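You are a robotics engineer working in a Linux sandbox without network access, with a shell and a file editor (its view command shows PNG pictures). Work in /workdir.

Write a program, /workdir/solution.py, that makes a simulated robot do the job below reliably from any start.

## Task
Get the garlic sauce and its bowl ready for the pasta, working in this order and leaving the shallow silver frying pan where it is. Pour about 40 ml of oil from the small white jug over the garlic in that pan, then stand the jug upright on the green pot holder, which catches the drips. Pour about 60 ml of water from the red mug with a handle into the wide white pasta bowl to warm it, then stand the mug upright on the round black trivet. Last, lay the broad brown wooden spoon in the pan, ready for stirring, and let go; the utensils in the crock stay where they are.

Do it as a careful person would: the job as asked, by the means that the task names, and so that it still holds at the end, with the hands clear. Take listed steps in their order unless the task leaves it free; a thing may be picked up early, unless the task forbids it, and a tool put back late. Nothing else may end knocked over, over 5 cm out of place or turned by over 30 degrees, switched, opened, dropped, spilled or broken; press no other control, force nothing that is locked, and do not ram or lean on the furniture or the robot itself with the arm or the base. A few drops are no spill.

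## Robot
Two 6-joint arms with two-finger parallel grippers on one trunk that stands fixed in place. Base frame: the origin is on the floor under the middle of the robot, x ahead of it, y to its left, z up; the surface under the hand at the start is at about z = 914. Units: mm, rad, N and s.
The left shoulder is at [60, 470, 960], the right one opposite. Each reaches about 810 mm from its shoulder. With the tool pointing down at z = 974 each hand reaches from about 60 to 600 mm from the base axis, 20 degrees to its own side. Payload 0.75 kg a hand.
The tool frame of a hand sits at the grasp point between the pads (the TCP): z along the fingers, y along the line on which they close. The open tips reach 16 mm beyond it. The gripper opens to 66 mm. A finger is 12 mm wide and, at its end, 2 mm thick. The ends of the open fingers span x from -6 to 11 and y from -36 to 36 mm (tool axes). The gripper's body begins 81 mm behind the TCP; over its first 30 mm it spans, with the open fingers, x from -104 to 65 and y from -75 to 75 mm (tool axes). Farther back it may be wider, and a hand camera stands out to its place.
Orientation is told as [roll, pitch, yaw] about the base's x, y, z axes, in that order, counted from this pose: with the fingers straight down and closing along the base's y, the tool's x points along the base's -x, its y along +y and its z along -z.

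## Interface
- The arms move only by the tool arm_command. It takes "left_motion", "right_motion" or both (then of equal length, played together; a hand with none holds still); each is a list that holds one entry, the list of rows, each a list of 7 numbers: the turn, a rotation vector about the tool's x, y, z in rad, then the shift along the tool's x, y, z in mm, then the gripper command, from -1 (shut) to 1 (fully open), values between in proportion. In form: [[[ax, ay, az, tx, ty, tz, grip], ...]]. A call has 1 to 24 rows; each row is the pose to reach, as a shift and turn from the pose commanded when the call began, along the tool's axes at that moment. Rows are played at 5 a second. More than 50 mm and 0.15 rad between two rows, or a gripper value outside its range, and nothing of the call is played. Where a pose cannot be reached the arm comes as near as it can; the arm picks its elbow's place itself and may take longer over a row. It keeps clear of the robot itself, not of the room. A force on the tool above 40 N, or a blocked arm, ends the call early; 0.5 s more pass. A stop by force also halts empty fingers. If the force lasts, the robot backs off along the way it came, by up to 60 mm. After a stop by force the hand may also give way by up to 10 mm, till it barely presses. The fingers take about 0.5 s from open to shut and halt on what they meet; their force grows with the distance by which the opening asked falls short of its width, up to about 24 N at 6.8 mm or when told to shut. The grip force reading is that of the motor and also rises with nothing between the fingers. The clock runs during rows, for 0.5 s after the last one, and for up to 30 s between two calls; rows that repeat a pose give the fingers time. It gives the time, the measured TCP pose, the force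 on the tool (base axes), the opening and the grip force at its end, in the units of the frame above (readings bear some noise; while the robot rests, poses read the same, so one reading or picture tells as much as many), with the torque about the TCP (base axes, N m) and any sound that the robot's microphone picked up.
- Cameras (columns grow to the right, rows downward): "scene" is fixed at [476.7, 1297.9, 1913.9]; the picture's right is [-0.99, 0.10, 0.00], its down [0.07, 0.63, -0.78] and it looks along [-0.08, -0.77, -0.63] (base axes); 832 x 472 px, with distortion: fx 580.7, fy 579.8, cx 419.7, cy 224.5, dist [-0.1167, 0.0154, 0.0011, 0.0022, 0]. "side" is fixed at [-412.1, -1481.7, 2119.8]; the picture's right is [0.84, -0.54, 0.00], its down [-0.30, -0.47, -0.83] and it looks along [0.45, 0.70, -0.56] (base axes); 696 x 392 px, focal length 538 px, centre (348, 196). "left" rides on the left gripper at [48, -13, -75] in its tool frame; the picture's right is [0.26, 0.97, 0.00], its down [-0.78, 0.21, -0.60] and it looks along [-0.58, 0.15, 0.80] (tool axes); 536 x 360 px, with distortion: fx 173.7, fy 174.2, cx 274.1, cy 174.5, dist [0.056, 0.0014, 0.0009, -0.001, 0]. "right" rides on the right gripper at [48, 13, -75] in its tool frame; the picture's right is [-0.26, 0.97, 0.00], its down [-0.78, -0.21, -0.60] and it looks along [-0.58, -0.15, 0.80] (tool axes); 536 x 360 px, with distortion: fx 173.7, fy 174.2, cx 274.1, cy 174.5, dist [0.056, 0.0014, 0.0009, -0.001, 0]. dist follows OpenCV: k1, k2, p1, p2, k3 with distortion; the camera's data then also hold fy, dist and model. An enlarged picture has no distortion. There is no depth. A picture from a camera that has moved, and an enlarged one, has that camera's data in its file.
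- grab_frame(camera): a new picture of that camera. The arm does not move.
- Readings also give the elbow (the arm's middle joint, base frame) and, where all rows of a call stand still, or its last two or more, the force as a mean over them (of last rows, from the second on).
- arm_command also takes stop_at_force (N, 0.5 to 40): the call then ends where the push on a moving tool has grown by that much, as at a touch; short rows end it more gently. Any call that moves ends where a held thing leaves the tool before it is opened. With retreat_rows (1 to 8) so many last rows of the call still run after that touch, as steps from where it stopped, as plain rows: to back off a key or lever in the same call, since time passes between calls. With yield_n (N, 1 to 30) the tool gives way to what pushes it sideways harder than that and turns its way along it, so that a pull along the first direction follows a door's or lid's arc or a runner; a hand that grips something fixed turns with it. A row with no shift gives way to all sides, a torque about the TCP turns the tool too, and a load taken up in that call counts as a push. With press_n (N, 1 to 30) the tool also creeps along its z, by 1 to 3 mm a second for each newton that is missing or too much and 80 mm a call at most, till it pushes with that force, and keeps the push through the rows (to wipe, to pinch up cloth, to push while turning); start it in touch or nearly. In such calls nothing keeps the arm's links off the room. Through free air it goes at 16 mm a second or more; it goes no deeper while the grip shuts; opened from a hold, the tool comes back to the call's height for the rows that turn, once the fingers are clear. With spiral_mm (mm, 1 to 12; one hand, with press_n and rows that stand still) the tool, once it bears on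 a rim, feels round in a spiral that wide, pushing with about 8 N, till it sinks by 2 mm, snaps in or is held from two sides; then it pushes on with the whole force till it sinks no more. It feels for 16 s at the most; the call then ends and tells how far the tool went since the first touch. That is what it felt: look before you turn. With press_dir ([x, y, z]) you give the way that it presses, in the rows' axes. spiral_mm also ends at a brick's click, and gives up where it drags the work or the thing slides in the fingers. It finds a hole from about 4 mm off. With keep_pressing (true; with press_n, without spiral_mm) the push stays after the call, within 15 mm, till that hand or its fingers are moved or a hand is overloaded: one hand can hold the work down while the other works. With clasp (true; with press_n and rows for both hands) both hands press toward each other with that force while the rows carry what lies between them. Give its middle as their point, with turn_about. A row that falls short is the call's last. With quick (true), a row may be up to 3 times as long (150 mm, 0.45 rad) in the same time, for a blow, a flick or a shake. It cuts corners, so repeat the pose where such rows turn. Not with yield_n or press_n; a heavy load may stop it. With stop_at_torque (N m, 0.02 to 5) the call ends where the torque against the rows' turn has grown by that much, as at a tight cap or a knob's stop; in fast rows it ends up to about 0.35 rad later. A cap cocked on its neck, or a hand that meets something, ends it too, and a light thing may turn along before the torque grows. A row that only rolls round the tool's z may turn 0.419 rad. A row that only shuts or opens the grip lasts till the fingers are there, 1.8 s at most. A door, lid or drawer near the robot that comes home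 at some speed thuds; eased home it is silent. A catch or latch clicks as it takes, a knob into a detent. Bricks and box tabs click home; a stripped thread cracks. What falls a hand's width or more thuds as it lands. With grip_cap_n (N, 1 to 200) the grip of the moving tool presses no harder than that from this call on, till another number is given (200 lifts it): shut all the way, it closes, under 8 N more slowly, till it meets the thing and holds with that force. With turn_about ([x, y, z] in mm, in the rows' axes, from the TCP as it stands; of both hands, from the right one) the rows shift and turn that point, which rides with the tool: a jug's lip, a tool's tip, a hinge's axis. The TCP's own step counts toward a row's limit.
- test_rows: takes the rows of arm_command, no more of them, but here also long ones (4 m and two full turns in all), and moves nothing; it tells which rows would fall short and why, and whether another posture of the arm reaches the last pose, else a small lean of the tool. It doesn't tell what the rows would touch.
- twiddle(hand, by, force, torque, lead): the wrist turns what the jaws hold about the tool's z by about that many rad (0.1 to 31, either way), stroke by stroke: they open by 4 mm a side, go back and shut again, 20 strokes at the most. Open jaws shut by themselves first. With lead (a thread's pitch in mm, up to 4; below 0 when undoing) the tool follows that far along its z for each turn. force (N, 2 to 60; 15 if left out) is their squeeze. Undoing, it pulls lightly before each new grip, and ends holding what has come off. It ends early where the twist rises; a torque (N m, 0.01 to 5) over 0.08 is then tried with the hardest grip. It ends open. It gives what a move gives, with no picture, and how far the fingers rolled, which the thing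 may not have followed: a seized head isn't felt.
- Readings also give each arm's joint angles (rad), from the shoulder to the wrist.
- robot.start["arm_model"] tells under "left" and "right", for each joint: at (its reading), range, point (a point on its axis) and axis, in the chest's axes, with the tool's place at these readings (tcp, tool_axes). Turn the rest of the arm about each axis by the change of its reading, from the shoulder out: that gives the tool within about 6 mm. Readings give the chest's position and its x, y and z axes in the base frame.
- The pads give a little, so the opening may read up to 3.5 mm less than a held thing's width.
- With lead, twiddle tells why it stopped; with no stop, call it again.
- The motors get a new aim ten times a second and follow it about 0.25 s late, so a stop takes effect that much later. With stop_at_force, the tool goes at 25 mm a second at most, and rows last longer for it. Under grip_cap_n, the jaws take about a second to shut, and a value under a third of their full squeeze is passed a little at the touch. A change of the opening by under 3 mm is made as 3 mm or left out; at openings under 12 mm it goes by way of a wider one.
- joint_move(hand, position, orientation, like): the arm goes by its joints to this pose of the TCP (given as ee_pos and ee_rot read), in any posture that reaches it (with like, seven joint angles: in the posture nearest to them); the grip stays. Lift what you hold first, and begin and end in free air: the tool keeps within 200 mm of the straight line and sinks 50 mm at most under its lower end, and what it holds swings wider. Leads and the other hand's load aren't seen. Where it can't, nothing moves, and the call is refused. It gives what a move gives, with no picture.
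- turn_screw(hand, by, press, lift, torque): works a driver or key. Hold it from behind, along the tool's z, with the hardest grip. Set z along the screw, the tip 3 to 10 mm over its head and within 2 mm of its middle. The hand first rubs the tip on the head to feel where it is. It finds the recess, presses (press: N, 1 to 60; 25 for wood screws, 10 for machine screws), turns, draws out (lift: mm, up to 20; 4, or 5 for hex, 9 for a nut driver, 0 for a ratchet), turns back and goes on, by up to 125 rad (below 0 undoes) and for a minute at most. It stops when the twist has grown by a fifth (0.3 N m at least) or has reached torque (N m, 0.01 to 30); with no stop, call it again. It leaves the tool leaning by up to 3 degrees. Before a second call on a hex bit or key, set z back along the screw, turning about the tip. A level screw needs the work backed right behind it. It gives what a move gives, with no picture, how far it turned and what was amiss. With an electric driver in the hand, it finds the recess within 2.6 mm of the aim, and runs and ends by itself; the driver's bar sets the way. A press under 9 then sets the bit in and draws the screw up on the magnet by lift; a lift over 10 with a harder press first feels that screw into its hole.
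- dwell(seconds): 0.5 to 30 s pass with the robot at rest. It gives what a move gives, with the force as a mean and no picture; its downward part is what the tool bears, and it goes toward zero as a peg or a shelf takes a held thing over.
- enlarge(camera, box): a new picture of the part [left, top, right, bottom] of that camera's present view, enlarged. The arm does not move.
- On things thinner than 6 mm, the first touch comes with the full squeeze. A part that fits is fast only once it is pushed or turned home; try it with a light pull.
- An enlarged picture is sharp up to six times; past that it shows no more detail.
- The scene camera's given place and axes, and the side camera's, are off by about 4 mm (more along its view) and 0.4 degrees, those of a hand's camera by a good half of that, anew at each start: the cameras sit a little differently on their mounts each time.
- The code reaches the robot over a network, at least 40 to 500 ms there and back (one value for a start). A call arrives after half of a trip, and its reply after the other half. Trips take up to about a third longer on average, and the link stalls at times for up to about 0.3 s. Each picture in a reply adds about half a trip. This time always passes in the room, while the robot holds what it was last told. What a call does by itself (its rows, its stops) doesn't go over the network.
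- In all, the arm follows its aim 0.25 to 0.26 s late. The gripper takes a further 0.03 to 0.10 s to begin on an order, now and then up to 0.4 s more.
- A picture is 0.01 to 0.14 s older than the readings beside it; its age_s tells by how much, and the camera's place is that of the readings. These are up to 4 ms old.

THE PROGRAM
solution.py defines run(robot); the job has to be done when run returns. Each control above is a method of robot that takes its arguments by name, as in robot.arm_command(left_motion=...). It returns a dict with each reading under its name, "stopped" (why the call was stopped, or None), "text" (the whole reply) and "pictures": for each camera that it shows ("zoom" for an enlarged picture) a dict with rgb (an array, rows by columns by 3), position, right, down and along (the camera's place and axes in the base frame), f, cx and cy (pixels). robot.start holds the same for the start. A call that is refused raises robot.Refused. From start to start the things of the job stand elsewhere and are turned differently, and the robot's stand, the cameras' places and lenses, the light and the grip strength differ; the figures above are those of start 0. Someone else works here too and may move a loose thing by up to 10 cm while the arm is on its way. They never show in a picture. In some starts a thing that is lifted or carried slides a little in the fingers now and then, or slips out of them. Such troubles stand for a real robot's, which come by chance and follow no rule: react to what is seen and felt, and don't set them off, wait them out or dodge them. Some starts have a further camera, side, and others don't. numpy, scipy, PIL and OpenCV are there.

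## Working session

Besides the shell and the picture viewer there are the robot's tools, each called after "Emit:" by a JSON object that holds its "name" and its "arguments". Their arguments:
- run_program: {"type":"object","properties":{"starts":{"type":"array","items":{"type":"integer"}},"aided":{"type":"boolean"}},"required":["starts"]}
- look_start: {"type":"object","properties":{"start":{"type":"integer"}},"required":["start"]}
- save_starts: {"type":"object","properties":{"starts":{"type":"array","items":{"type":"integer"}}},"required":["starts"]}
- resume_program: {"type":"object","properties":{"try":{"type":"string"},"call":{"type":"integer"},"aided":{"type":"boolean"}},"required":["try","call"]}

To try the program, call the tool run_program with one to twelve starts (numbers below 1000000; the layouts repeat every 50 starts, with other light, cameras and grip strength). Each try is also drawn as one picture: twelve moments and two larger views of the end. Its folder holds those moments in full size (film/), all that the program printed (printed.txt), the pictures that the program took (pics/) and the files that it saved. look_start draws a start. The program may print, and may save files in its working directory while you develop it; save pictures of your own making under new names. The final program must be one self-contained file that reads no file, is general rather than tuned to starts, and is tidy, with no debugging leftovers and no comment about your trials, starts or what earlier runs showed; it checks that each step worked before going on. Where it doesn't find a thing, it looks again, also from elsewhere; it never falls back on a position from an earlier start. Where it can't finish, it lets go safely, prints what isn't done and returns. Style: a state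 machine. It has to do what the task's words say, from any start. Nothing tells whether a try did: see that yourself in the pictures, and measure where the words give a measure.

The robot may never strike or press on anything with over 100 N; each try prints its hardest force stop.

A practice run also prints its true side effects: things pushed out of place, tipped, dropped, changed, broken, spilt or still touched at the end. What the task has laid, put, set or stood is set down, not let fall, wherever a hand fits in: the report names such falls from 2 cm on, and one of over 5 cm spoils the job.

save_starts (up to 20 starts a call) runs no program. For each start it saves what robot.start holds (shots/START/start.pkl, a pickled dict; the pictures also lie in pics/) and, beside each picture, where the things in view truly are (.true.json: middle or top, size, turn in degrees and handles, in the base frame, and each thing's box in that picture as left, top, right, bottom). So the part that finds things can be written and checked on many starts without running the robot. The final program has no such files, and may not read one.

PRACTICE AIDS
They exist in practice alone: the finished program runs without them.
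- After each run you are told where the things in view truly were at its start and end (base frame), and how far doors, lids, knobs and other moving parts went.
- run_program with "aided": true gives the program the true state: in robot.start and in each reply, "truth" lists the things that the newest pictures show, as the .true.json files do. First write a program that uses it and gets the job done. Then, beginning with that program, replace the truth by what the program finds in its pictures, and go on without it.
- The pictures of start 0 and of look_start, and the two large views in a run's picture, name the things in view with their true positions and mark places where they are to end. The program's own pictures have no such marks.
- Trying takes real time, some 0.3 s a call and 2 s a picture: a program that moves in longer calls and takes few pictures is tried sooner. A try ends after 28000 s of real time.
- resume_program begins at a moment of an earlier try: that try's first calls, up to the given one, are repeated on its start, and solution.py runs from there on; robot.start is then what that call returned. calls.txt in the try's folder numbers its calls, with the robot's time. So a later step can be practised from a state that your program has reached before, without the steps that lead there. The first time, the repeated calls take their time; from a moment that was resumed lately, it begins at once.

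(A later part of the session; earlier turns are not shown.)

```bash
cd /workdir; sed -n 140,175p src/b_pictures.py; cat src/e_arm.py src/g_kitchen.py
```

```text
    def placed():
        twist = amounts @ modes
        return shifted(turned(guess, twist[:3], apply(guess, shape.middle)), twist[3:])

    for slack in (16, 8, 4, 2):
        edges = linearised(picture, shape, placed(), modes)
        if edges is None:
            return Fit(guess, 0.0)
        pixels, normals, kinds, slopes = edges
        leverage = norm(slopes, axis=1).mean(0)
        if slack > 2 and leverage.max() < slack * (1.5 if slack > 8 else 1):
            continue
        width = np.minimum(1, 2.5 * slack / leverage) if amounts.any() else 1
        trials = np.vstack([0 * amounts, random.normal(size=(2500, len(modes))) * width])
        for _ in range(5):
            strength = picture.edge_strength(pixels + np.einsum("nij,kj->kni", slopes, trials), normals, kinds, slack)
            best = trials[np.argsort(0.002 * ((amounts + trials) ** 2).sum(1) - strength.mean(1))[:25]]
            trials = np.vstack([best, np.repeat(best, 20, 0) + random.normal(size=(500, len(modes))) * best.std(0) * 0.5])
        amounts = amounts + best[0]
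    for span in (4, 3, 2, 2):
        edges = linearised(picture, shape, placed(), modes)
        if edges is None:
            return Fit(guess, 0.0)
        pixels, normals, kinds, slopes = edges
        offsets, weights = picture.nearest_edges(pixels, normals, kinds, span)
        slopes, step = np.einsum("ni,nij->nj", normals, slopes), 0 * amounts
        for _ in range(6):
            trust = weights / (1 + ((offsets - slopes @ step) / (0.35 * span)) ** 2) ** 2
            step = np.linalg.solve((slopes.T * trust) @ slopes + 4 * np.eye(len(modes)), (slopes.T * trust) @ offsets - 4 * amounts)
        amounts = amounts + step
    return Fit(placed(), picture.edge_strength(pixels + normals * (slopes @ step)[:, None], normals, kinds, 1).mean())


def straight_lines(picture):
    """The straight edges in a picture: the rays to their ends, in camera axes, and their lengths."""
    grid = np.stack(np.meshgrid(*(np.arange(0, n, 0.5) for n in picture.size)), -1)
# ---------------------------------------------------------------- arms

class Link:
    """The robot and its newest readings."""

    def __init__(self, robot):
        self.robot, self.readings = robot, robot.start

    def move(self, control, **arguments):
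        self.readings = getattr(self.robot, control)(**arguments)
        return self.readings.get("stopped") or ("fell short" if "hand out of reach" in self.readings["text"] else None)

    def picture(self, camera, box=None):
        reply = self.robot.grab_frame(camera=camera) if box is None else self.robot.enlarge(camera=camera, box=box)
        return Picture(reply["pictures"][camera if box is None else "zoom"])


def box_around(picture, points, margin):
    pixels = picture.project(points)
    corners = np.clip([pixels.min(0) - margin, pixels.max(0) + margin], [[0, 0], [20, 20]], [picture.size - 20, picture.size])
    return corners.astype(int).ravel().tolist()


Load = namedtuple("Load", "thing in_tool firm picture", defaults=(False, None))


class Arm:
    """One arm, commanded in true poses. The joints read wrong by constant offsets, which it learns from pictures."""
    ERROR_SPREAD = np.r_[[0.05] * 6, [0.008] * 3, [3.0] * 3, [4.0] * 3]    # joints, tool turn, tool shift, base shift

    def __init__(self, link, side):
        self.link, self.side, self.grip, self.load = link, side, 1.0, None
        self.errors, self.sightings, self.line_views = np.zeros(15), [], []
        self.view = Picture(link.readings["pictures"][side])
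        self.command = self.read_pose
        self.mount = inv(self.read_pose) @ self.view.pose
        self.pinches = cache(lambda thing: rim_pinches(thing, self.mount[:3, 3]) if isinstance(thing, Vessel) else edge_pinches(thing))

    @property
    def read_pose(self):
        angles, position = (self.link.readings[f"{self.side}_ee_{key}"] for key in ("rot", "pos"))
        return pose(Rotation.from_euler("xyz", angles).as_matrix() @ DOWN, position)

    @property
    def joints(self):
        coarse = np.delete(np.array(self.link.readings[f"{self.side}_joint angles"], float), 2)
        fine = inverse_kinematics(self.side, self.read_pose, np.zeros(6))[0]
        return fine if abs(fine - coarse).max() < 0.03 else coarse

    @property
    def gap(self):
        return self.link.readings[f"{self.side}_finger_gap"]

    @property
    def tool(self):
        return self.tool_at(self.joints)

    @property
    def carried(self):
        """The pose of what the hand holds."""
        return self.tool @ self.load.in_tool

    def tool_at(self, joints, errors=None):
        errors = self.errors if errors is None else errors
        tool = forward_kinematics(self.side, joints + errors[..., :6])[0] @ pose(rot(errors[..., 6:9]), errors[..., 9:12])
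        return shifted(tool, errors[..., 12:])

    def joints_for(self, tools):
        ideal = shifted(tools, -self.errors[12:]) @ inv(pose(rot(self.errors[6:9]), self.errors[9:12]))
        return inverse_kinematics(self.side, ideal, self.errors[:6])

    def load_clouds(self):
        return [apply(self.carried, 1.2 * (self.load.thing.skin - self.load.thing.middle) + self.load.thing.middle)] if self.load else []

    def clouds(self):
        """Clouds of points whose hulls cover the arm and what it holds."""
        ball = unit(np.array([corner for corner in product((-1, 0, 1), repeat=3) if any(corner)]))
        (shoulder, elbow, wrist), tool = forward_kinematics(self.side, self.joints)[1], self.tool
        links = [np.vstack([shoulder + 90 * ball, elbow + 70 * ball]), np.vstack([elbow + 60 * ball, wrist + 50 * ball])]
        return links + [apply(tool, centre) + (radius + 11) * ball for *centre, radius in HAND_BALLS] + self.load_clouds()

    # learning the errors

    def sight(self, picture, seen, known, doubt):
        """Learn from a frame that lies at `known` and showed at `seen` in this picture."""
        self.sightings.append((self.joints, self.mount @ inv(picture.pose) @ seen, known, np.asarray(doubt, float)))
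        self.fit_errors()

    def sight_lines(self, picture):
        lines, lengths = straight_lines(picture)
        self.line_views.append((self.joints, lines, line_spread(lengths)))

    def sight_fingertips(self, pictures):
        """Correct the camera's place on the hand. The brightest of several pictures shows the dark fingers alone."""
        merged = Picture(self.link.robot.start["pictures"][self.side])
        merged.rgb, merged.pose = np.max([picture.rgb for picture in pictures], axis=0), self.mount
        fit = fit_shape(merged, Fingertips, np.eye(4), 2.5 * np.eye(6)[3:])
        note("fingertips", fit.support, fit.pose[:3, 3], (inv(fit.pose) @ self.mount)[:3, 3])
        if fit.support > 0.35:
            self.mount = inv(fit.pose) @ self.mount

    def search_errors(self):
        """Find the offsets that make the room's edges run along its three directions in all views."""
        random = np.random.default_rng(0)
        trials = random.normal(size=(4000, 15)) * self.ERROR_SPREAD
        for blur in (0.04, 0.025, 0.015, 0.01, 0.005):
            score = -1.5 * ((trials / self.ERROR_SPREAD) ** 2).sum(1)
            for joints, lines, spread in self.line_views:
                misses = line_errors(lines, (self.tool_at(joints, trials) @ self.mount)[:, :3, :3])
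                score += (np.exp(-0.5 * misses ** 2 / (spread ** 2 + blur ** 2)) / np.sqrt(spread / 0.02)).sum(1)
            best = trials[np.argsort(-score)[:30]]
            trials = np.vstack([best, np.repeat(best, 30, 0) + random.normal(size=(900, 15)) * self.ERROR_SPREAD * blur * 10])
        self.errors = np.r_[best[0, :9], np.zeros(6)]
        self.fit_errors()

    def fit_errors(self):
        def residuals(scaled):
            errors = scaled * self.ERROR_SPREAD
            parts = [scaled]
            for joints, lines, spread in self.line_views:
                tool = self.tool_at(joints, errors)
                misses = line_errors(lines, (tool @ self.mount)[:3, :3]) / spread
                parts += [0.4 * misses / np.sqrt(1 + misses ** 2 / 2), (tool - self.tool_at(joints, 0 * errors))[:3, 3] / 20]
            for joints, in_tool, known, doubt in self.sightings:
                misses = difference(self.tool_at(joints, errors) @ in_tool, known) / doubt
                parts.append(misses / np.sqrt(1 + (misses ** 2).sum() / 25))
            return np.concatenate(parts)

        self.errors = least_squares(residuals, self.errors / self.ERROR_SPREAD, max_nfev=25).x * self.ERROR_SPREAD

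    # pictures

    def picture(self, points=None):
        """A picture from the hand at its true pose; with points, an enlarged one around them."""
        tool, gap = self.tool, self.gap
        self.view.pose = tool @ self.mount
        picture = self.link.picture(self.side, None if points is None else box_around(self.view, points, 14))
        picture.pose = self.view.pose
        picture.hidden = lambda p: behind_fingers(apply(inv(tool), p), self.mount[:3, 3], gap)
        return picture

    def overview(self):
        """A picture from the hand for finding things beyond the fingers and their load."""
        picture = self.picture()
        fingers = [[(x, side * (self.gap / 2 + y), z) for z, width, *faces in FINGER for x in (-width, width) for y in faces]
                   for side in (1, -1)]
        picture.cover([apply(self.tool, finger) for finger in fingers] + self.load_clouds())
        picture.closer = self.picture
        return picture

    # motion

    def swing(self, joints, halvings=3):
        """Go by the joints to a posture, through free air. A long or refused swing is made in halves."""
        start, stopped = self.joints, "the way is too long"
        if abs(joints - start)[0] < 1.3 or not halvings:
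            goal = forward_kinematics(self.side, joints)[0]
            angles = Rotation.from_matrix(goal[:3, :3] @ DOWN).as_euler("xyz")
            try:
                stopped = self.link.move("joint_move", hand=self.side, position=goal[:3, 3].tolist(),
                                         orientation=angles.tolist(), like=np.insert(joints, 2, 0).tolist())
                self.command, halvings = self.read_pose if stopped else goal, 0
            except self.link.robot.Refused as refusal:
                stopped = str(refusal)
        if halvings:
            self.swing((start + joints) / 2, halvings - 1)
            self.swing(joints, halvings - 1)
        elif stopped:
            raise Trouble(f"the {self.side} arm did not get through: {stopped}")

    def play(self, commands):
        """Play commanded poses as rows, to their end."""
        rows, last = [], self.command
        for command in commands:
            rows += list(between(last, command, 48, 0.145))
            last = command
        for first in range(0, len(rows), 24):
            steps = inv(self.command) @ np.array(rows[first:first + 24])
            motion = np.column_stack([rotvec(steps[:, :3, :3]), steps[:, :3, 3], np.full(len(steps), self.grip)])
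            stopped = self.link.move("arm_command", **{f"{self.side}_motion": [motion.tolist()]})
            self.command = self.read_pose if stopped else self.command @ steps[-1]
            if stopped:
                raise Trouble(f"the {self.side} arm {stopped}")

    def friction(self, joints):
        """How far the aim has to lead each joint to move it one way and the other: most where it lifts the arm."""
        length, loaded = lever(self.side, joints), isinstance(self.load and self.load.thing, Vessel)
        weight = np.array([0, length / 900, 0.2, 0, 0, 0]) * loaded
        raising = 1.0 if loaded and length > LONGEST_LEVER + 10 else 0.55 + 0.0054 * length
        return (np.radians([-0.2, -raising, -0.85, -0.2, -0.35, -0.15] - weight),
                np.radians([0.2, 0.1, 0.15, 0.2, 0.25, 0.15] - weight))

    def follow(self, tools, extra=0.0):
        """Lead the tool through true poses, one a row."""
        path, slack = self.joints_for(np.asarray(tools))
        steps = np.diff(np.vstack([self.joints, path]), axis=0)
        if slack.min() < -0.06 or abs(steps).max() > 1.0:
            raise Trouble(f"the way is out of the {self.side} arm's reach")
        lead, aims = wrap(inverse_kinematics(self.side, self.command, np.zeros(6))[0] - self.joints), []
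        for joints, step in zip(path, steps):
            lead = np.clip(lead + 8 * step, *self.friction(joints))
            aims.append(np.clip(joints + lead + extra, JOINT_MIN, JOINT_MAX))
        self.play(forward_kinematics(self.side, np.array(aims))[0])

    def bear(self, tools, rad):
        """Lead the tool through true poses, but higher where the arm is stretched, by steps of so many rad.

        Shoulder and elbow then never turn against each other there, which would read as a force and stop the arm.
        """
        tools, way = np.concatenate([self.tool[None], tools]), []
        path = self.joints_for(tools)[0]
        for stretched, rows in groupby(range(len(path)), lambda row: path[row, 2] < 1.0):
            rows = list(rows)
            part = tools[rows]
            if stretched and len(rows) > 1:
                corner = path[rows, 1:3].min(0) - 0.02
                up, down = (np.linspace(end, corner, int(max(end - corner) / rad) + 2) for end in path[[rows[0], rows[-1]], 1:3])
                rows, pairs = rows[:1] * len(up) + rows + rows[-1:] * len(down), np.vstack([up, [corner] * len(rows), down[::-1]])
                postures = np.array([path[rows], np.column_stack([path[rows, 0], pairs, path[rows, 3:]])]) + self.errors[:6]
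                higher = shifted(tools[rows], np.diff(forward_kinematics(self.side, postures)[1][..., 2, :], axis=0)[0])
                joints, slack = self.joints_for(higher)
                part = higher if slack.min() > 0.02 and abs(joints - path[rows]).max() < 1 else part
            way += list(part)
        self.follow(way[1:])

    def go(self, tools, mm=25, rad=0.1):
        """Straight moves through true poses."""
        way = [self.tool]
        for tool in np.reshape(tools, (-1, 4, 4)):
            way += list(between(way[-1], tool, mm, rad))
        self.follow(way[1:])

    def settle(self, tool, mm=2.0, rad=0.012):
        """Make up for what the soft joints still miss, until the tool rests at the pose."""
        extra = np.zeros(6)
        for _ in range(3):
            miss = difference(self.tool, tool)
            if norm(miss[3:]) < mm and norm(miss[:3]) < rad:
                break
            extra = extra + np.clip(0.6 * (self.joints_for(tool)[0] - self.joints), -0.01, 0.01)
            self.follow([tool] * 2, extra)

    def set_grip(self, opening, rows=3):
        self.grip = float(np.clip(opening / 33 - 1, -1, 1))
        self.play([self.command] * rows)


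# ---------------------------------------------------------------- the kitchen

class Kitchen:
    """Where the things are, and the fixed cameras that find them."""

    def __init__(self, link, arms):
        self.link, self.arms = link, arms
        self.cameras = [name for name in ("scene", "side") if name in link.robot.start["pictures"]]
        self.places, self.turns, self.stove = {}, {}, None

    def blocks(self, *left_out):
        things = [block for shape, place in self.places.items() if shape not in left_out
                  for block in blocks_of(shape, place, SPOON in left_out)]
        return np.array(FIXED + things + ([] if self.stove is None else blocks_at(BACKGROUND, self.stove)))

    def on_surface(self, spots):
        """The spots, each at the height of the robot's plate, of the counter or of the mat that lies there."""
        spots = spots * [1, 1, 0] + np.where(spots[:, :1] < 200, PLATE, COUNTER) * Z
        for mat in (HOLDER, TRIVET):
            if mat in self.places:
                spots[apart(pose(position=spots), self.places[mat]) < mat.reach, 2] = COUNTER + mat.floor
        return spots

    def goals(self, thing, dish, side):
        """The poses in which the thing may be left on or in the dish.

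        A vessel may stand a little off the middle: nearer to the arm, or out of the way of a hand that has to reach far.
        """
        place = self.places[dish]
        if isinstance(thing, Utensil):
            return lying(thing, dish, place, np.array(self.blocks(thing, dish).tolist() + blocks_at(PAN_HANDLE, place)))
        steps = polar(np.array([0, 18, 35, 35, 35]), bearing(homeward(side, place[:3, 3])) + np.array([0, 0, 0, 1.3, -1.3]))
        frames, costs = standing(thing, apply(place, dish.floor * Z) + steps, norm(steps, axis=1) / 15, self.blocks(thing))
        for later in (self.places[shape][:3, 3] for shape in (MUG, TRIVET) if thing is JUG):
            lane = np.r_[later[:2], (later + 220 * homeward(side, later))[:2], 0, 0, 2000]
            crowding = ramp(load_clearance(thing, frames, lane[None]), 60, -20) ** 2
            costs = costs + 20 * crowding * ramp(norm((later - SHOULDER[side])[:2]), 680, 720)
        return Stands(frames, costs)

    def rests(self, thing):
        """The poses on the robot's plate, where both arms reach a vessel."""
        return standing(thing, np.array([(95, 0, PLATE)]), [0], self.blocks(thing)) if isinstance(thing, Vessel) else NOWHERE

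    def picture(self, camera, box=None):
        """A picture from a fixed camera, set straight, with the arms and their loads masked out."""
        picture = self.link.picture(camera, box)
        clouds = [cloud for arm in self.arms.values() for cloud in arm.clouds()]
        if camera not in self.turns:
            picture.cover(clouds)
            self.turns[camera] = fixed_camera_turn(picture)
        picture.pose = nudged(picture.pose, np.r_[self.turns[camera], 0, 0, 0])
        picture.cover(clouds)
        picture.closer = lambda points: self.picture(camera, box_around(picture, points, 4))
        return picture

    def views(self):
        return [self.picture(camera) for camera in self.cameras]

    @staticmethod
    def rate(shape, views, seed, reach):
        """How well each view shows the shape near the seed, and its pose there."""
        spots = grid_around(seed[:3, 3], reach, 2.5)
        scores, places = map(np.array, zip(*(best_place(view, shape.plain, spots, counter_colour(view)) for view in views)))
        return scores, pose(places[scores.argmax(), :3, :3], np.average(places[:, :3, 3], 0, scores ** 2 + 1e-9))

    def candidates(self, shape, views, spots):
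        """Places where the shape may stand, the likeliest first: the score of each view, and the pose."""
        seeds = [item for view in views for item in likely_places(view, shape.plain, spots, counter_colour(view))]
        found = []
        for _, seed in sorted(seeds, key=lambda item: -item[0])[:8]:
            if all(apart(seed, place) > 35 for _, place in found):
                found.append(self.rate(shape, views, seed, 25))
        return sorted(found, key=lambda item: -item[0].sum())

    def find_dish(self, dish, views, spots):
        scores, place = (self.candidates(dish, views, spots) or [(np.zeros(1), None)])[0]
        note("dish", dish.name, scores, place is not None and place[:3, 3])
        return place if scores.max() > 0.1 else None

    def find_vessel(self, vessel, views, spots):
        for _, guess in self.candidates(vessel, views, self.on_surface(spots))[:5]:
            fits = [recognise(view.closer(apply(guess, vessel.hull)), vessel, guess, 0.005, 12)
                    for view in views if view.shows(apply(guess, vessel.middle))]
            fit = max(fits, key=lambda fit: fit.support, default=Fit(guess, 0.0))
            note("examine", vessel.name, guess[:3, 3], fit.support, fit.pose[:3, 3], np.degrees(bearing(fit.pose[:3, 0])))
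            if fit.support > vessel.least_support:
                return upright(fit.pose, self.on_surface(fit.pose[None, :3, 3])[0, 2])
        return None

    @staticmethod
    def find_utensil(utensil, views, spots):
        """Only the hand's camera, the first view, shows it well enough."""
        view = views[0]
        colours = utensil.looks(*np.moveaxis(view.colour - counter_colour(view), -1, 0))
        best = Fit(None, utensil.least_support)
        for guess in likely_lies(view, colours, utensil, spots + 25 * Z):
            picture = view.closer(apply(guess, utensil.grown(40)))
            variants = product((0, np.pi), (0, -0.4, 0.4), (0, -30, 30))
            fit = fit_utensil(picture, utensil, [guess @ pose(spin(X, face + roll), slide * X) for face, roll, slide in variants], 10)
            note("examine", utensil.name, guess[:3, 3], fit.support, blade_match(view, colours, utensil, fit.pose), fit.pose[:3, 3], fit.pose[:3, 2], picture=picture, shape=utensil, frame=fit.pose)
            if fit.support > best.support and blade_match(view, colours, utensil, fit.pose) > 0.3:
                best = fit
            if best.support > 0.55:
                break
        return best.pose

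    def find(self, shape, views, spots):
        """Note where the shape is, if it shows on or near one of the spots."""
        finder = {Vessel: self.find_vessel, Utensil: self.find_utensil}.get(type(shape), self.find_dish)
        place = finder(shape, views, spots)
        if place is not None:
            self.places[shape] = place
            if shape is PAN and self.stove is None:
                self.stove = place
        return place is not None

    def has_moved(self, shape, views):
        """Whether the thing shows clearly better somewhere near than where it was; if so, note its new place."""
        old = self.places[shape]
        spots, there = grid_around(old[:3, 3], 120, 6), self.rate(shape, views, old, 12.5)[0].sum()
        for scores, place in self.candidates(shape, views, spots)[:1]:
            note("moved?", shape.name, there, scores, (place - old)[:2, 3])
            if apart(place, old) > 18 and scores.sum() > 1.15 * there + 0.05:
                return self.find(shape, views, spots) and apart(self.places[shape], old) > 18
        return False
```

```bash
cd /workdir; cat src/f_plan.py
```

```text
# ---------------------------------------------------------------- planning

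# Balls (x, y, z, radius) that cover the hand, in tool axes. The first six are the fingers.
HAND_BALLS = np.array([(0, s * y, z, r) for y, z, r in ((16, 6, 11), (22, -22, 18), (28, -52, 26)) for s in (1, -1)]
                      + [(x, s * y, -95, r) for x, y, r in ((14, 61, 22), (-14, 61, 22), (0, 22, 31)) for s in (1, -1)]
                      + [(-93, 0, -122, 37), (-55, 0, -112, 30), (54, 0, -95, 27), (0, 0, -135, 40), (0, 0, -175, 40),
                         (0, 0, -215, 45)], float)
SLIM_HAND = HAND_BALLS[6:] - [0, 0, 0, 8]    # for flat things, beside which the fingers have to go right down
PAD = pose(position=-3.2 * X)    # the TCP, seen from the middle of the pads
# A block is an upright slab with round ends: x0, y0, x1, y1, radius, bottom, top.
# Always there are the worktop, the robot's plate and its camera pole.
FIXED = [(1200, -2000, 1200, 2000, 1000, 0, COUNTER), (0, -2000, 0, 2000, 400, 0, PLATE), (-204, 0, -204, 0, 50, 0, 2000)]
# What stands around the work, measured from the pan's middle: the pots on the back burners, their handles,
# the free burner, the spoon rest, and the things along the wall.
BACKGROUND = np.array([(250, 6, 250, 6, 110, 0, 1042), (222, -435, 222, -435, 104, 0, 1128), (93, -477, 93, -393, 10, 1030, 1048),
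                       (186, 99, 149, 180, 22, 0, 1044), (183, -84, 142, -243, 14, 1005, 1045), (0, -435, 0, -435, 125, 0, 945),
                       (234, -245, 234, -245, 70, 0, 945), (245, 245, 245, 245, 45, 0, 962), (380, 200, 380, 1000, 110, 0, 1110)], float)
FRONT_EDGE = 187    # from the pan's middle to the worktop's edge
PAN_HANDLE = np.array([(-60, -115, -147, -277, 16, 0, 1024)], float)
Pinches = namedtuple("Pinches", "grasps costs sights")
Pour = namedtuple("Pour", "lip heading spot rise pull first")
Leg = namedtuple("Leg", "planner grasp pour place")
Stands = namedtuple("Stands", "frames costs")
NOWHERE = Stands(np.zeros((0, 4, 4)), np.zeros(0))


def blocks_at(blocks, place):
    return list(blocks + np.r_[place[:2, 3], place[:2, 3], 0, 0, 0])


def blocks_of(shape, place, hollow):
    """The blocks that a thing takes up. The pan counts as full to the rim unless it is to be hollow."""
    x, y, z = place[:3, 3]
    if isinstance(shape, Utensil):
        ends = apply(place, [130 * X, -145 * X])
        return [(*ends[:, :2].ravel(), 30, 0, ends[:, 2].max() + 15)]
    blocks = [(x, y, x, y, shape.reach, 0, z + shape.height + 3)]
    if isinstance(shape, Vessel):
        blocks.append((x, y, *apply(place, 68 * X)[:2], 9, 0, z + shape.height - 7))
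    if shape is PAN and hollow:
        rim = apply(place, polar(shape.reach - 6, around(10)))[:, :2]
        blocks = [(*a, *b, 6, 0, z + shape.height) for a, b in zip(rim, np.roll(rim, 1, 0))] + [(x, y, x, y, shape.reach, 0, z + shape.floor)]
    return blocks + (blocks_at(PAN_HANDLE, place) if shape is PAN else [])


def ball_clearance(centres, radii, blocks):
    """The least free distance of each set of balls from the blocks."""
    start, span = blocks[:, :2], blocks[:, 2:4] - blocks[:, :2]
    offset = centres[..., None, :2] - start
    along = np.clip((offset * span).sum(-1) / ((span ** 2).sum(-1) + 1e-9), 0, 1)
    aside = norm(offset - along[..., None] * span, axis=-1) - blocks[:, 4]
    above = np.maximum(blocks[:, 5] - centres[..., 2:], centres[..., 2:] - blocks[:, 6])
    distance = np.where((aside > 0) & (above > 0), np.hypot(aside, above), np.maximum(aside, above))
    return (distance.min(-1) - radii).min(-1)


def arm_clearance(side, joints, tools, blocks, balls=HAND_BALLS):
    elbow, wrist = np.moveaxis(forward_kinematics(side, joints)[1][..., 1:, None, :], -3, 0)
    forearm = elbow + np.array([[0.3], [0.55], [0.8]]) * (wrist - elbow)
    hand = apply(tools.reshape(-1, 4, 4), balls[:, :3]).reshape(tools.shape[:-2] + (-1, 3))
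    own_body = norm((hand - SHOULDER[side])[..., :2], axis=-1).min(-1) - 130
    return np.minimum(own_body, ball_clearance(np.concatenate([hand, forearm], -2), np.r_[balls[:, 3], [42] * 3], blocks))


def load_clearance(thing, frames, blocks):
    return ball_clearance(apply(frames.reshape(-1, 4, 4), thing.skin), 7, blocks).reshape(frames.shape[:-2])


def rim_pinch(vessel, azimuth, lean, flip):
    """The tool's pose, in the vessel's axes, with one finger inside the wall and one outside."""
    depth, radius = np.interp(abs(lean), (0, 0.75, 0.9), (35, 23.5, 18)), vessel.profile(vessel.height - 10) - vessel.wall / 2 - 1
    sunk = depth - 16 * np.cos(lean) - 6 * abs(np.sin(lean))
    tool = pose(spin(X, lean) @ spin(Z, np.pi / 2) @ DOWN @ spin(Z, np.pi * flip), [radius, 0, vessel.height - sunk]) @ PAD
    slant = (vessel.profile(vessel.height) - vessel.profile(vessel.height - depth - 5)) / depth
    return pose(spin(Z, azimuth)) @ turned(tool, min(1.5 * slant, 0) * Y, apply(tool, 7 * Z))


def lips_for(vessel, grasp, eye):
    """The places on the rim to pour over with this grasp, and their costs.

    They lie across from the pinch, or the weight would twist the vessel in the fingers, and in view of the hand's camera.
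    """
    away = bearing(grasp[:3, 3]) + np.pi
    lips = np.pi + np.linspace(-0.5, 0.5, 7) if vessel.spout else away + np.linspace(-0.25, 0.25, 3)
    points = vessel.inner_wall(np.arange(25, 65, 10)[:, None, None], lips[:, None] + np.linspace(-1.5, 1.5, 13))
    view = (vessel.open_to(points, apply(grasp, eye)) & ~behind_fingers(apply(inv(grasp), points), eye, 5)).mean((0, 2))
    twist = abs(wrap(lips - away))
    usable = (view > 0.05) & (abs(wrap(lips)) > 0.9) & (twist < 0.7) & (np.pi - tilt_of(grasp) < vessel.most_lean + 0.12)
    return lips[usable], (12 * ramp(view, 0.35, 0.1) ** 1.5 + 3 * twist)[usable]


def rim_pinches(vessel, eye):
    """All usable pinches, each with its cost and the further cost of pouring with it."""
    finger = np.array([(s * (6 + (16 - z) / 4), y, z) for s in (-1, 0, 1) for y in (-22, -12, -2, 2, 12, 22) for z in (16, 6, -4, -16)])
    pinches = []
    for lean in np.linspace(-0.9, 0.9, 13):
        for flip in (0, 1):
            for azimuth in around(24):
                grasp = rim_pinch(vessel, azimuth, lean, flip)
                beside_handle = norm(apply(grasp, finger)[:, None] - vessel.handle, axis=-1).min() > 12
                seen_from_above = apply(grasp, eye)[2] > vessel.height + 24
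                if beside_handle and seen_from_above and (not vessel.spout or abs(azimuth) < 1.9):
                    cost = 3 * max(abs(lean) - 0.3, 0) + 15 * max(abs(lean) - vessel.most_lean, 0) + 0.6 * abs(azimuth) * bool(vessel.spout)
                    pinches.append((grasp, cost, lips_for(vessel, grasp, eye)[1].min(initial=np.inf)))
    return Pinches(*map(np.array, zip(*pinches)))


def edge_pinches(utensil):
    """Pinches from edge to edge, from either face. A pinch that leans across lets the utensil roll in the fingers."""
    pinches = []
    for face, flip, across, along in product((0, np.pi), (0, np.pi), (0, 0.07, -0.07, 0.13, -0.13, 0.2, -0.2, 0.33, -0.33), np.linspace(-0.45, 0.45, 13)):
        grasp = utensil.hold @ pose(spin(X, face + across) @ spin(Y, along) @ DOWN @ spin(Z, flip))
        pinches.append((grasp @ pose(position=(27 * abs(across) - 7) * Z) @ PAD, min(500 * across ** 2, 21) + abs(along), 0.0))
    return Pinches(*map(np.array, zip(*pinches)))


def homeward(side, position):
    return unit((SHOULDER[side] - position) * [1, 1, 0])


def hover(tools, height=45):
    """The poses from which the fingers slide along their length to these."""
    return shifted(tools, -tools[..., :3, 2] * height / np.maximum(-tools[..., 2:3, 2], 0.6))


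def level(thing, frame):
    return upright(frame) if isinstance(thing, Vessel) else frame


def can_slide(thing, place):
    return isinstance(thing, Utensil) or place[2, 3] == COUNTER


def tilted(vessel, pour, tilt):
    """The vessel's pose at a tilt: from the first tilt on, its lip is over the spot and all of it above the spot."""
    lip, heading, spot, rise, pull, first = (np.asarray(part) for part in pour)
    rotation = spin(Z, heading) @ spin(Y, tilt) @ spin(Z, -lip)
    heights = np.linspace(0, vessel.height, 11)
    edge = vessel.radius(vessel.height, lip)
    drop = (np.multiply.outer(np.cos(tilt), vessel.height - heights)
            + np.asarray(np.sin(tilt))[..., None] * (vessel.profile(heights) - edge[..., None])).max(-1)
    position = spot + np.maximum(drop, rise)[..., None] * Z + ramp(tilt, first, 0.0)[..., None] * pull
    return pose(rotation, position - (rotation @ polar(edge, lip, vessel.height)[..., None])[..., 0])


def tilting(vessel, pour, tool, in_tool, tilt, speed):
    """The tool's poses, one a row, that lead from this one along the pour's path to a tilt, and rest there."""
    now = tilt_of(tool @ in_tool)
    return tilted(vessel, pour, np.r_[np.linspace(now, tilt, int(abs(tilt - now) / speed) + 2)[1:], [tilt] * 3]) @ inv(in_tool)


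class Planner:
    """Finds poses and ways for one arm and one thing among the others. `care` scales the margins that it demands."""

    def __init__(self, arm, thing, blocks, care):
        self.arm, self.thing, self.blocks, self.care = arm, thing, blocks, care
        self.balls = HAND_BALLS if isinstance(thing, Vessel) else SLIM_HAND

    def margin(self, tools, frames=None, stride=0.7, pouring=False):
        """For each row of tool poses, with the thing's poses: 1 where all is roomy, below 0 where the row can't be passed through."""
        joints, slack = self.arm.joints_for(tools)
        slack = np.minimum(slack, joints[..., 2] - (0.85 if pouring else 0.68) - 0.07 * self.care)    # a straight elbow reads false forces
        if pouring:
            slack = np.minimum(slack, (LONGEST_LEVER + 5 - lever(self.arm.side, joints)) / 60)
        steady = abs(np.diff(joints, axis=-2)).max((-1, -2), initial=0) < stride
        margin = np.array(np.where(steady, np.minimum((slack.min(-1) - 0.08 * self.care) / 0.3, 1), -1))
        open_rows = margin > 0
        if open_rows.any():
            free = arm_clearance(self.arm.side, joints[open_rows], tools[open_rows], self.blocks, self.balls).min(-1)
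            if frames is not None:
                free = np.minimum(free, load_clearance(self.thing, frames[open_rows], self.blocks).min(-1, initial=99) + 4)
            margin[open_rows] = np.minimum(margin[open_rows], (free - 8 - 6 * self.care) / 15)
        return margin

    def holds(self, grasps, frames):
        """What it costs to take or leave the thing with each grasp at each of these poses."""
        costs = []
        for grasp in grasps:
            tools = frames @ grasp
            margin = self.margin(np.stack([hover(tools), tools], 1))
            costs.append(np.where(margin > 0, 1.5 * (1 - margin), np.inf))
        return np.array(costs)

    def pours(self, grasp, target, place, tilts):
        """Ways to pour into the target with this grasp over this range of tilts, with their costs, the best first."""
        vessel = self.thing
        (lips, sights), home = lips_for(vessel, grasp, self.arm.mount[:3, 3]), homeward(self.arm.side, place[:3, 3])
        if not len(lips):
            return []
        k, heading, aside, rise = (a.reshape(-1, 1) for a in np.meshgrid(range(len(lips)), around(30), target.aims, [20, 50, 80]))
        spot = apply(place, (target.height + 20) * Z) + aside[..., None] * home + polar(target.lead, heading)
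        options = Pour(lips[k], heading, spot, rise, 0 * spot, tilts[0] + 0 * heading)
        cost = (aside / 40 + rise / 50 + sights[k])[:, 0]
        frames = tilted(vessel, options, np.array(tilts))
        margin = self.margin(frames @ grasp, frames, stride=2.5, pouring=True)
        best = np.repeat([k for k in np.argsort(cost - 1.5 * margin) if margin[k] > 0][:30], 4)
        if not len(best):
            return []
        pull = np.resize([0, 70, 140, 210], len(best))
        options = Pour(*(part[best] for part in options))._replace(pull=pull[:, None, None] * home)
        frames = tilted(vessel, options, np.linspace(0, tilts[1], 13))
        margin = self.margin(frames @ grasp, frames, stride=0.45, pouring=True)
        cost = cost[best] + pull / 300 + 1.5 * (1 - margin)
        return [(cost[k], Pour(*(part[k, 0] for part in options))) for k in np.argsort(cost) if margin[k] > 0]

    def route(self, grasp, start, end):
        """Poses that carry the thing from start to end, over or round the things between. A vessel is levelled first."""
        def raised(frame, height, pull):
            rise = max(height - frame[2, 3], 0)
            pull *= ramp(rise + max(frame[2, 3] - COUNTER - 40, 0), 0, 40)
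            return shifted(level(self.thing, frame), rise * Z + pull * homeward(self.arm.side, frame[:3, 3]))

        turn = difference(start, end)[2]
        for height in COUNTER + np.array([0, 130] if apart(start, end) < 30 else [130, 160, 90, 50, 185]):
            for leave, arrive, bow in ((0, 0, 0), (50, 0, 0), (0, 50, 0), (60, 60, 0), (130, 30, 0), (30, 130, 0), (130, 70, 0),
                                       (130, 130, 0), (40, 40, 90), (40, 40, -90)):
                first, last = raised(start, height, leave), raised(end, height, arrive)
                span = (last - first)[:3, 3]
                for angle in (turn, turn - 2 * np.pi * np.sign(turn)):
                    middle = nudged(first, np.r_[angle / 2 * Z, span / 2 + bow * unit(np.cross(Z, span))])
                    corners = [start, first, middle, last, end]
                    frames = np.concatenate([between(a, b, 14, 0.07) for a, b in zip(corners, corners[1:])])
                    if isinstance(self.thing, Vessel):    # at both ends it is bound to be near to what it rests on
                        free = shifted(frames, np.outer(np.maximum(COUNTER + 40 - frames[:, 2, 3], 0), Z))
                    else:
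                        free = frames[np.minimum(*(norm((frames - rest)[:, :3, 3], axis=1) for rest in (start, end))) > 58]
                    if self.margin((frames[min(2, len(frames) - 1):] @ grasp)[None], free[None], stride=0.35)[0] > 0:
                        return frames
        return None

    def slide(self, tool, place, front):
        """The steps of the straight way that brings the pinched thing best into the open and within easy reach.

        A vessel slides on the counter, a utensil goes just above the bars of the stove; both stay behind the front edge.
        """
        side, rise = self.arm.side, 0 if isinstance(self.thing, Vessel) else 16
        lengths = np.arange(0, 131, 2.5)
        steps = polar(lengths, bearing(homeward(side, place[:3, 3])) + around(20)[:, None], rise)
        tools = shifted(tool, steps)
        joints, slack = self.arm.joints_for(tools)
        free = np.min([load_clearance(self.thing, shifted(place, steps + 4 * rise * Z), self.blocks[1:]) - 25,
                       arm_clearance(side, joints, tools, self.blocks, self.balls) - 8, place[0, 3] + steps[..., 0] - front - 55], 0)
        reached = np.logical_and.accumulate((free >= min(free[0, 0] - 1, 0)) & (slack >= min(slack[0, 0], 0)), axis=1)
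        costs = np.maximum(norm(place[:3, 3] + steps - SHOULDER[side], axis=-1), 430) - 2 * np.minimum(free, rise * 2) + lengths / 10
        way, end = np.unravel_index(np.where(reached, costs, np.inf).argmin(), costs.shape)
        return steps[way, :end + 1]

    def linked(self, grasp, start, pours, stands):
        """The cheapest of the pours and of the stands that routes join up: the cost and the leg."""
        costs = stands.costs + self.holds([grasp], stands.frames)[0]
        for pour_cost, pour in pours[:9:3]:
            middle = start if pour is None else tilted(self.thing, pour, 0.0)
            if pour is None or self.route(grasp, start, middle) is not None:
                turns = abs(wrap(bearing(stands.frames[:, :3, 0]) - bearing(middle[:3, 0])))
                for k in np.argsort(costs + 0.15 * turns)[:4]:
                    if costs[k] < np.inf and self.route(grasp, middle, stands.frames[k]) is not None:
                        return pour_cost + costs[k], Leg(self, grasp, pour, stands.frames[k])
        return np.inf, None


def standing(vessel, spots, costs, blocks):
    """The poses in which the vessel has room on the spots, and their costs."""
    frames = pose(spin(Z, around(24)), spots[:, None]).reshape(-1, 4, 4)
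    room = load_clearance(vessel, shifted(frames, 30 * Z), blocks) > 14
    return Stands(frames[room], np.repeat(costs, 24)[room])


def lying(utensil, pan, place, blocks):
    """The poses in which the utensil has room with its tip on the pan's floor and its handle on the rim; flat is best."""
    tip, half_length, half_thickness = 80, utensil.hull[:, 0].max(), 4
    slope = np.arctan2(pan.height - pan.floor, pan.reach + tip)
    rolls = np.radians(np.add.outer([0, 180], [0, 15, -15, 30, -30, 50, -50, 70, -70])).ravel()
    lies = pose(spin(Y, slope), tip * X) @ pose(spin(X, rolls), -half_length * X)
    lies = shifted(lies, np.outer(pan.floor + half_thickness - apply(lies, utensil.hull)[..., 2].min(1), Z))
    frames = (place @ pose(spin(Z, around(24)))[:, None] @ lies).reshape(-1, 4, 4)
    roomy = load_clearance(utensil, frames, blocks) > 12
    return Stands(frames[roomy], np.tile(8 * np.sin(rolls) ** 2, 24)[roomy])


def next_leg(planners, start, goals, rests, pouring, held):
    """The first leg of the cheapest way to take the thing, pour from it if that is still to do, and leave it on a goal.

    A leg is all that one grasp does. Between legs the thing stands on one of the rests.
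    `held` is the grasp with which the first planner's hand holds it already, if it does.
    """
    frames = np.concatenate([goals.frames, rests.frames])
    sets = [(planner, planner.arm.pinches(planner.thing)) for planner in planners if held is None or len(rests.frames)]
    if held is not None:
        sets.insert(0, (planners[0], Pinches(held[None], np.zeros(1), np.zeros(1))))
    owners = [planner for planner, pinches in sets for _ in pinches.costs]
    grasps, costs, sights = (np.concatenate(parts) for parts in zip(*(pinches for _, pinches in sets)))
    holds = np.vstack([planner.holds(pinches.grasps, np.concatenate([start[None], frames])) for planner, pinches in sets])
    takes, holds = holds[:, 0] + costs if held is None else np.r_[0, costs[1:] + np.inf], holds[:, 1:]
    pause = np.r_[goals.costs + 9, rests.costs + 5]
    ends = np.r_[goals.costs, rests.costs + np.inf]
    ends = np.minimum(ends, pause + (holds + (costs + (holds + ends).min(1, initial=np.inf))[:, None]).min(0))
    finishes = (holds + ends).min(1, initial=np.inf)
    arrivals = (takes[:, None] + holds).min(0) + pause
    detours = (holds + arrivals).min(1, initial=np.inf) + costs if pouring else np.inf + costs
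    bounds = np.minimum(takes, detours) + finishes
    sights = sights if pouring else 0 * costs
    least, best = np.inf, None
    for g in np.argsort(bounds + sights):
        if bounds[g] + sights[g] + 1.5 * bool(pouring) >= least:
            break
        onward = pause + holds[g] + costs[g] + finishes[g]
        taker = g if takes[g] <= detours[g] else (takes[:, None] + holds + onward).min(1).argmin()
        if takes[taker] == np.inf:
            continue
        pours = owners[g].pours(grasps[g], *pouring) if pouring else [(0, None)]
        if not pours or bounds[g] + pours[0][0] >= least:
            continue
        if takes[g] <= detours[g]:
            cost, leg = owners[g].linked(grasps[g], start, pours, Stands(frames, takes[g] + ends))
        else:
            cost, leg = owners[taker].linked(grasps[taker], start, [(pours[0][0], None)], Stands(frames, takes[taker] + onward))
            takes[taker] += 0 if leg else np.inf
        if cost < least:
            least, best = cost, leg
    return least, best
```

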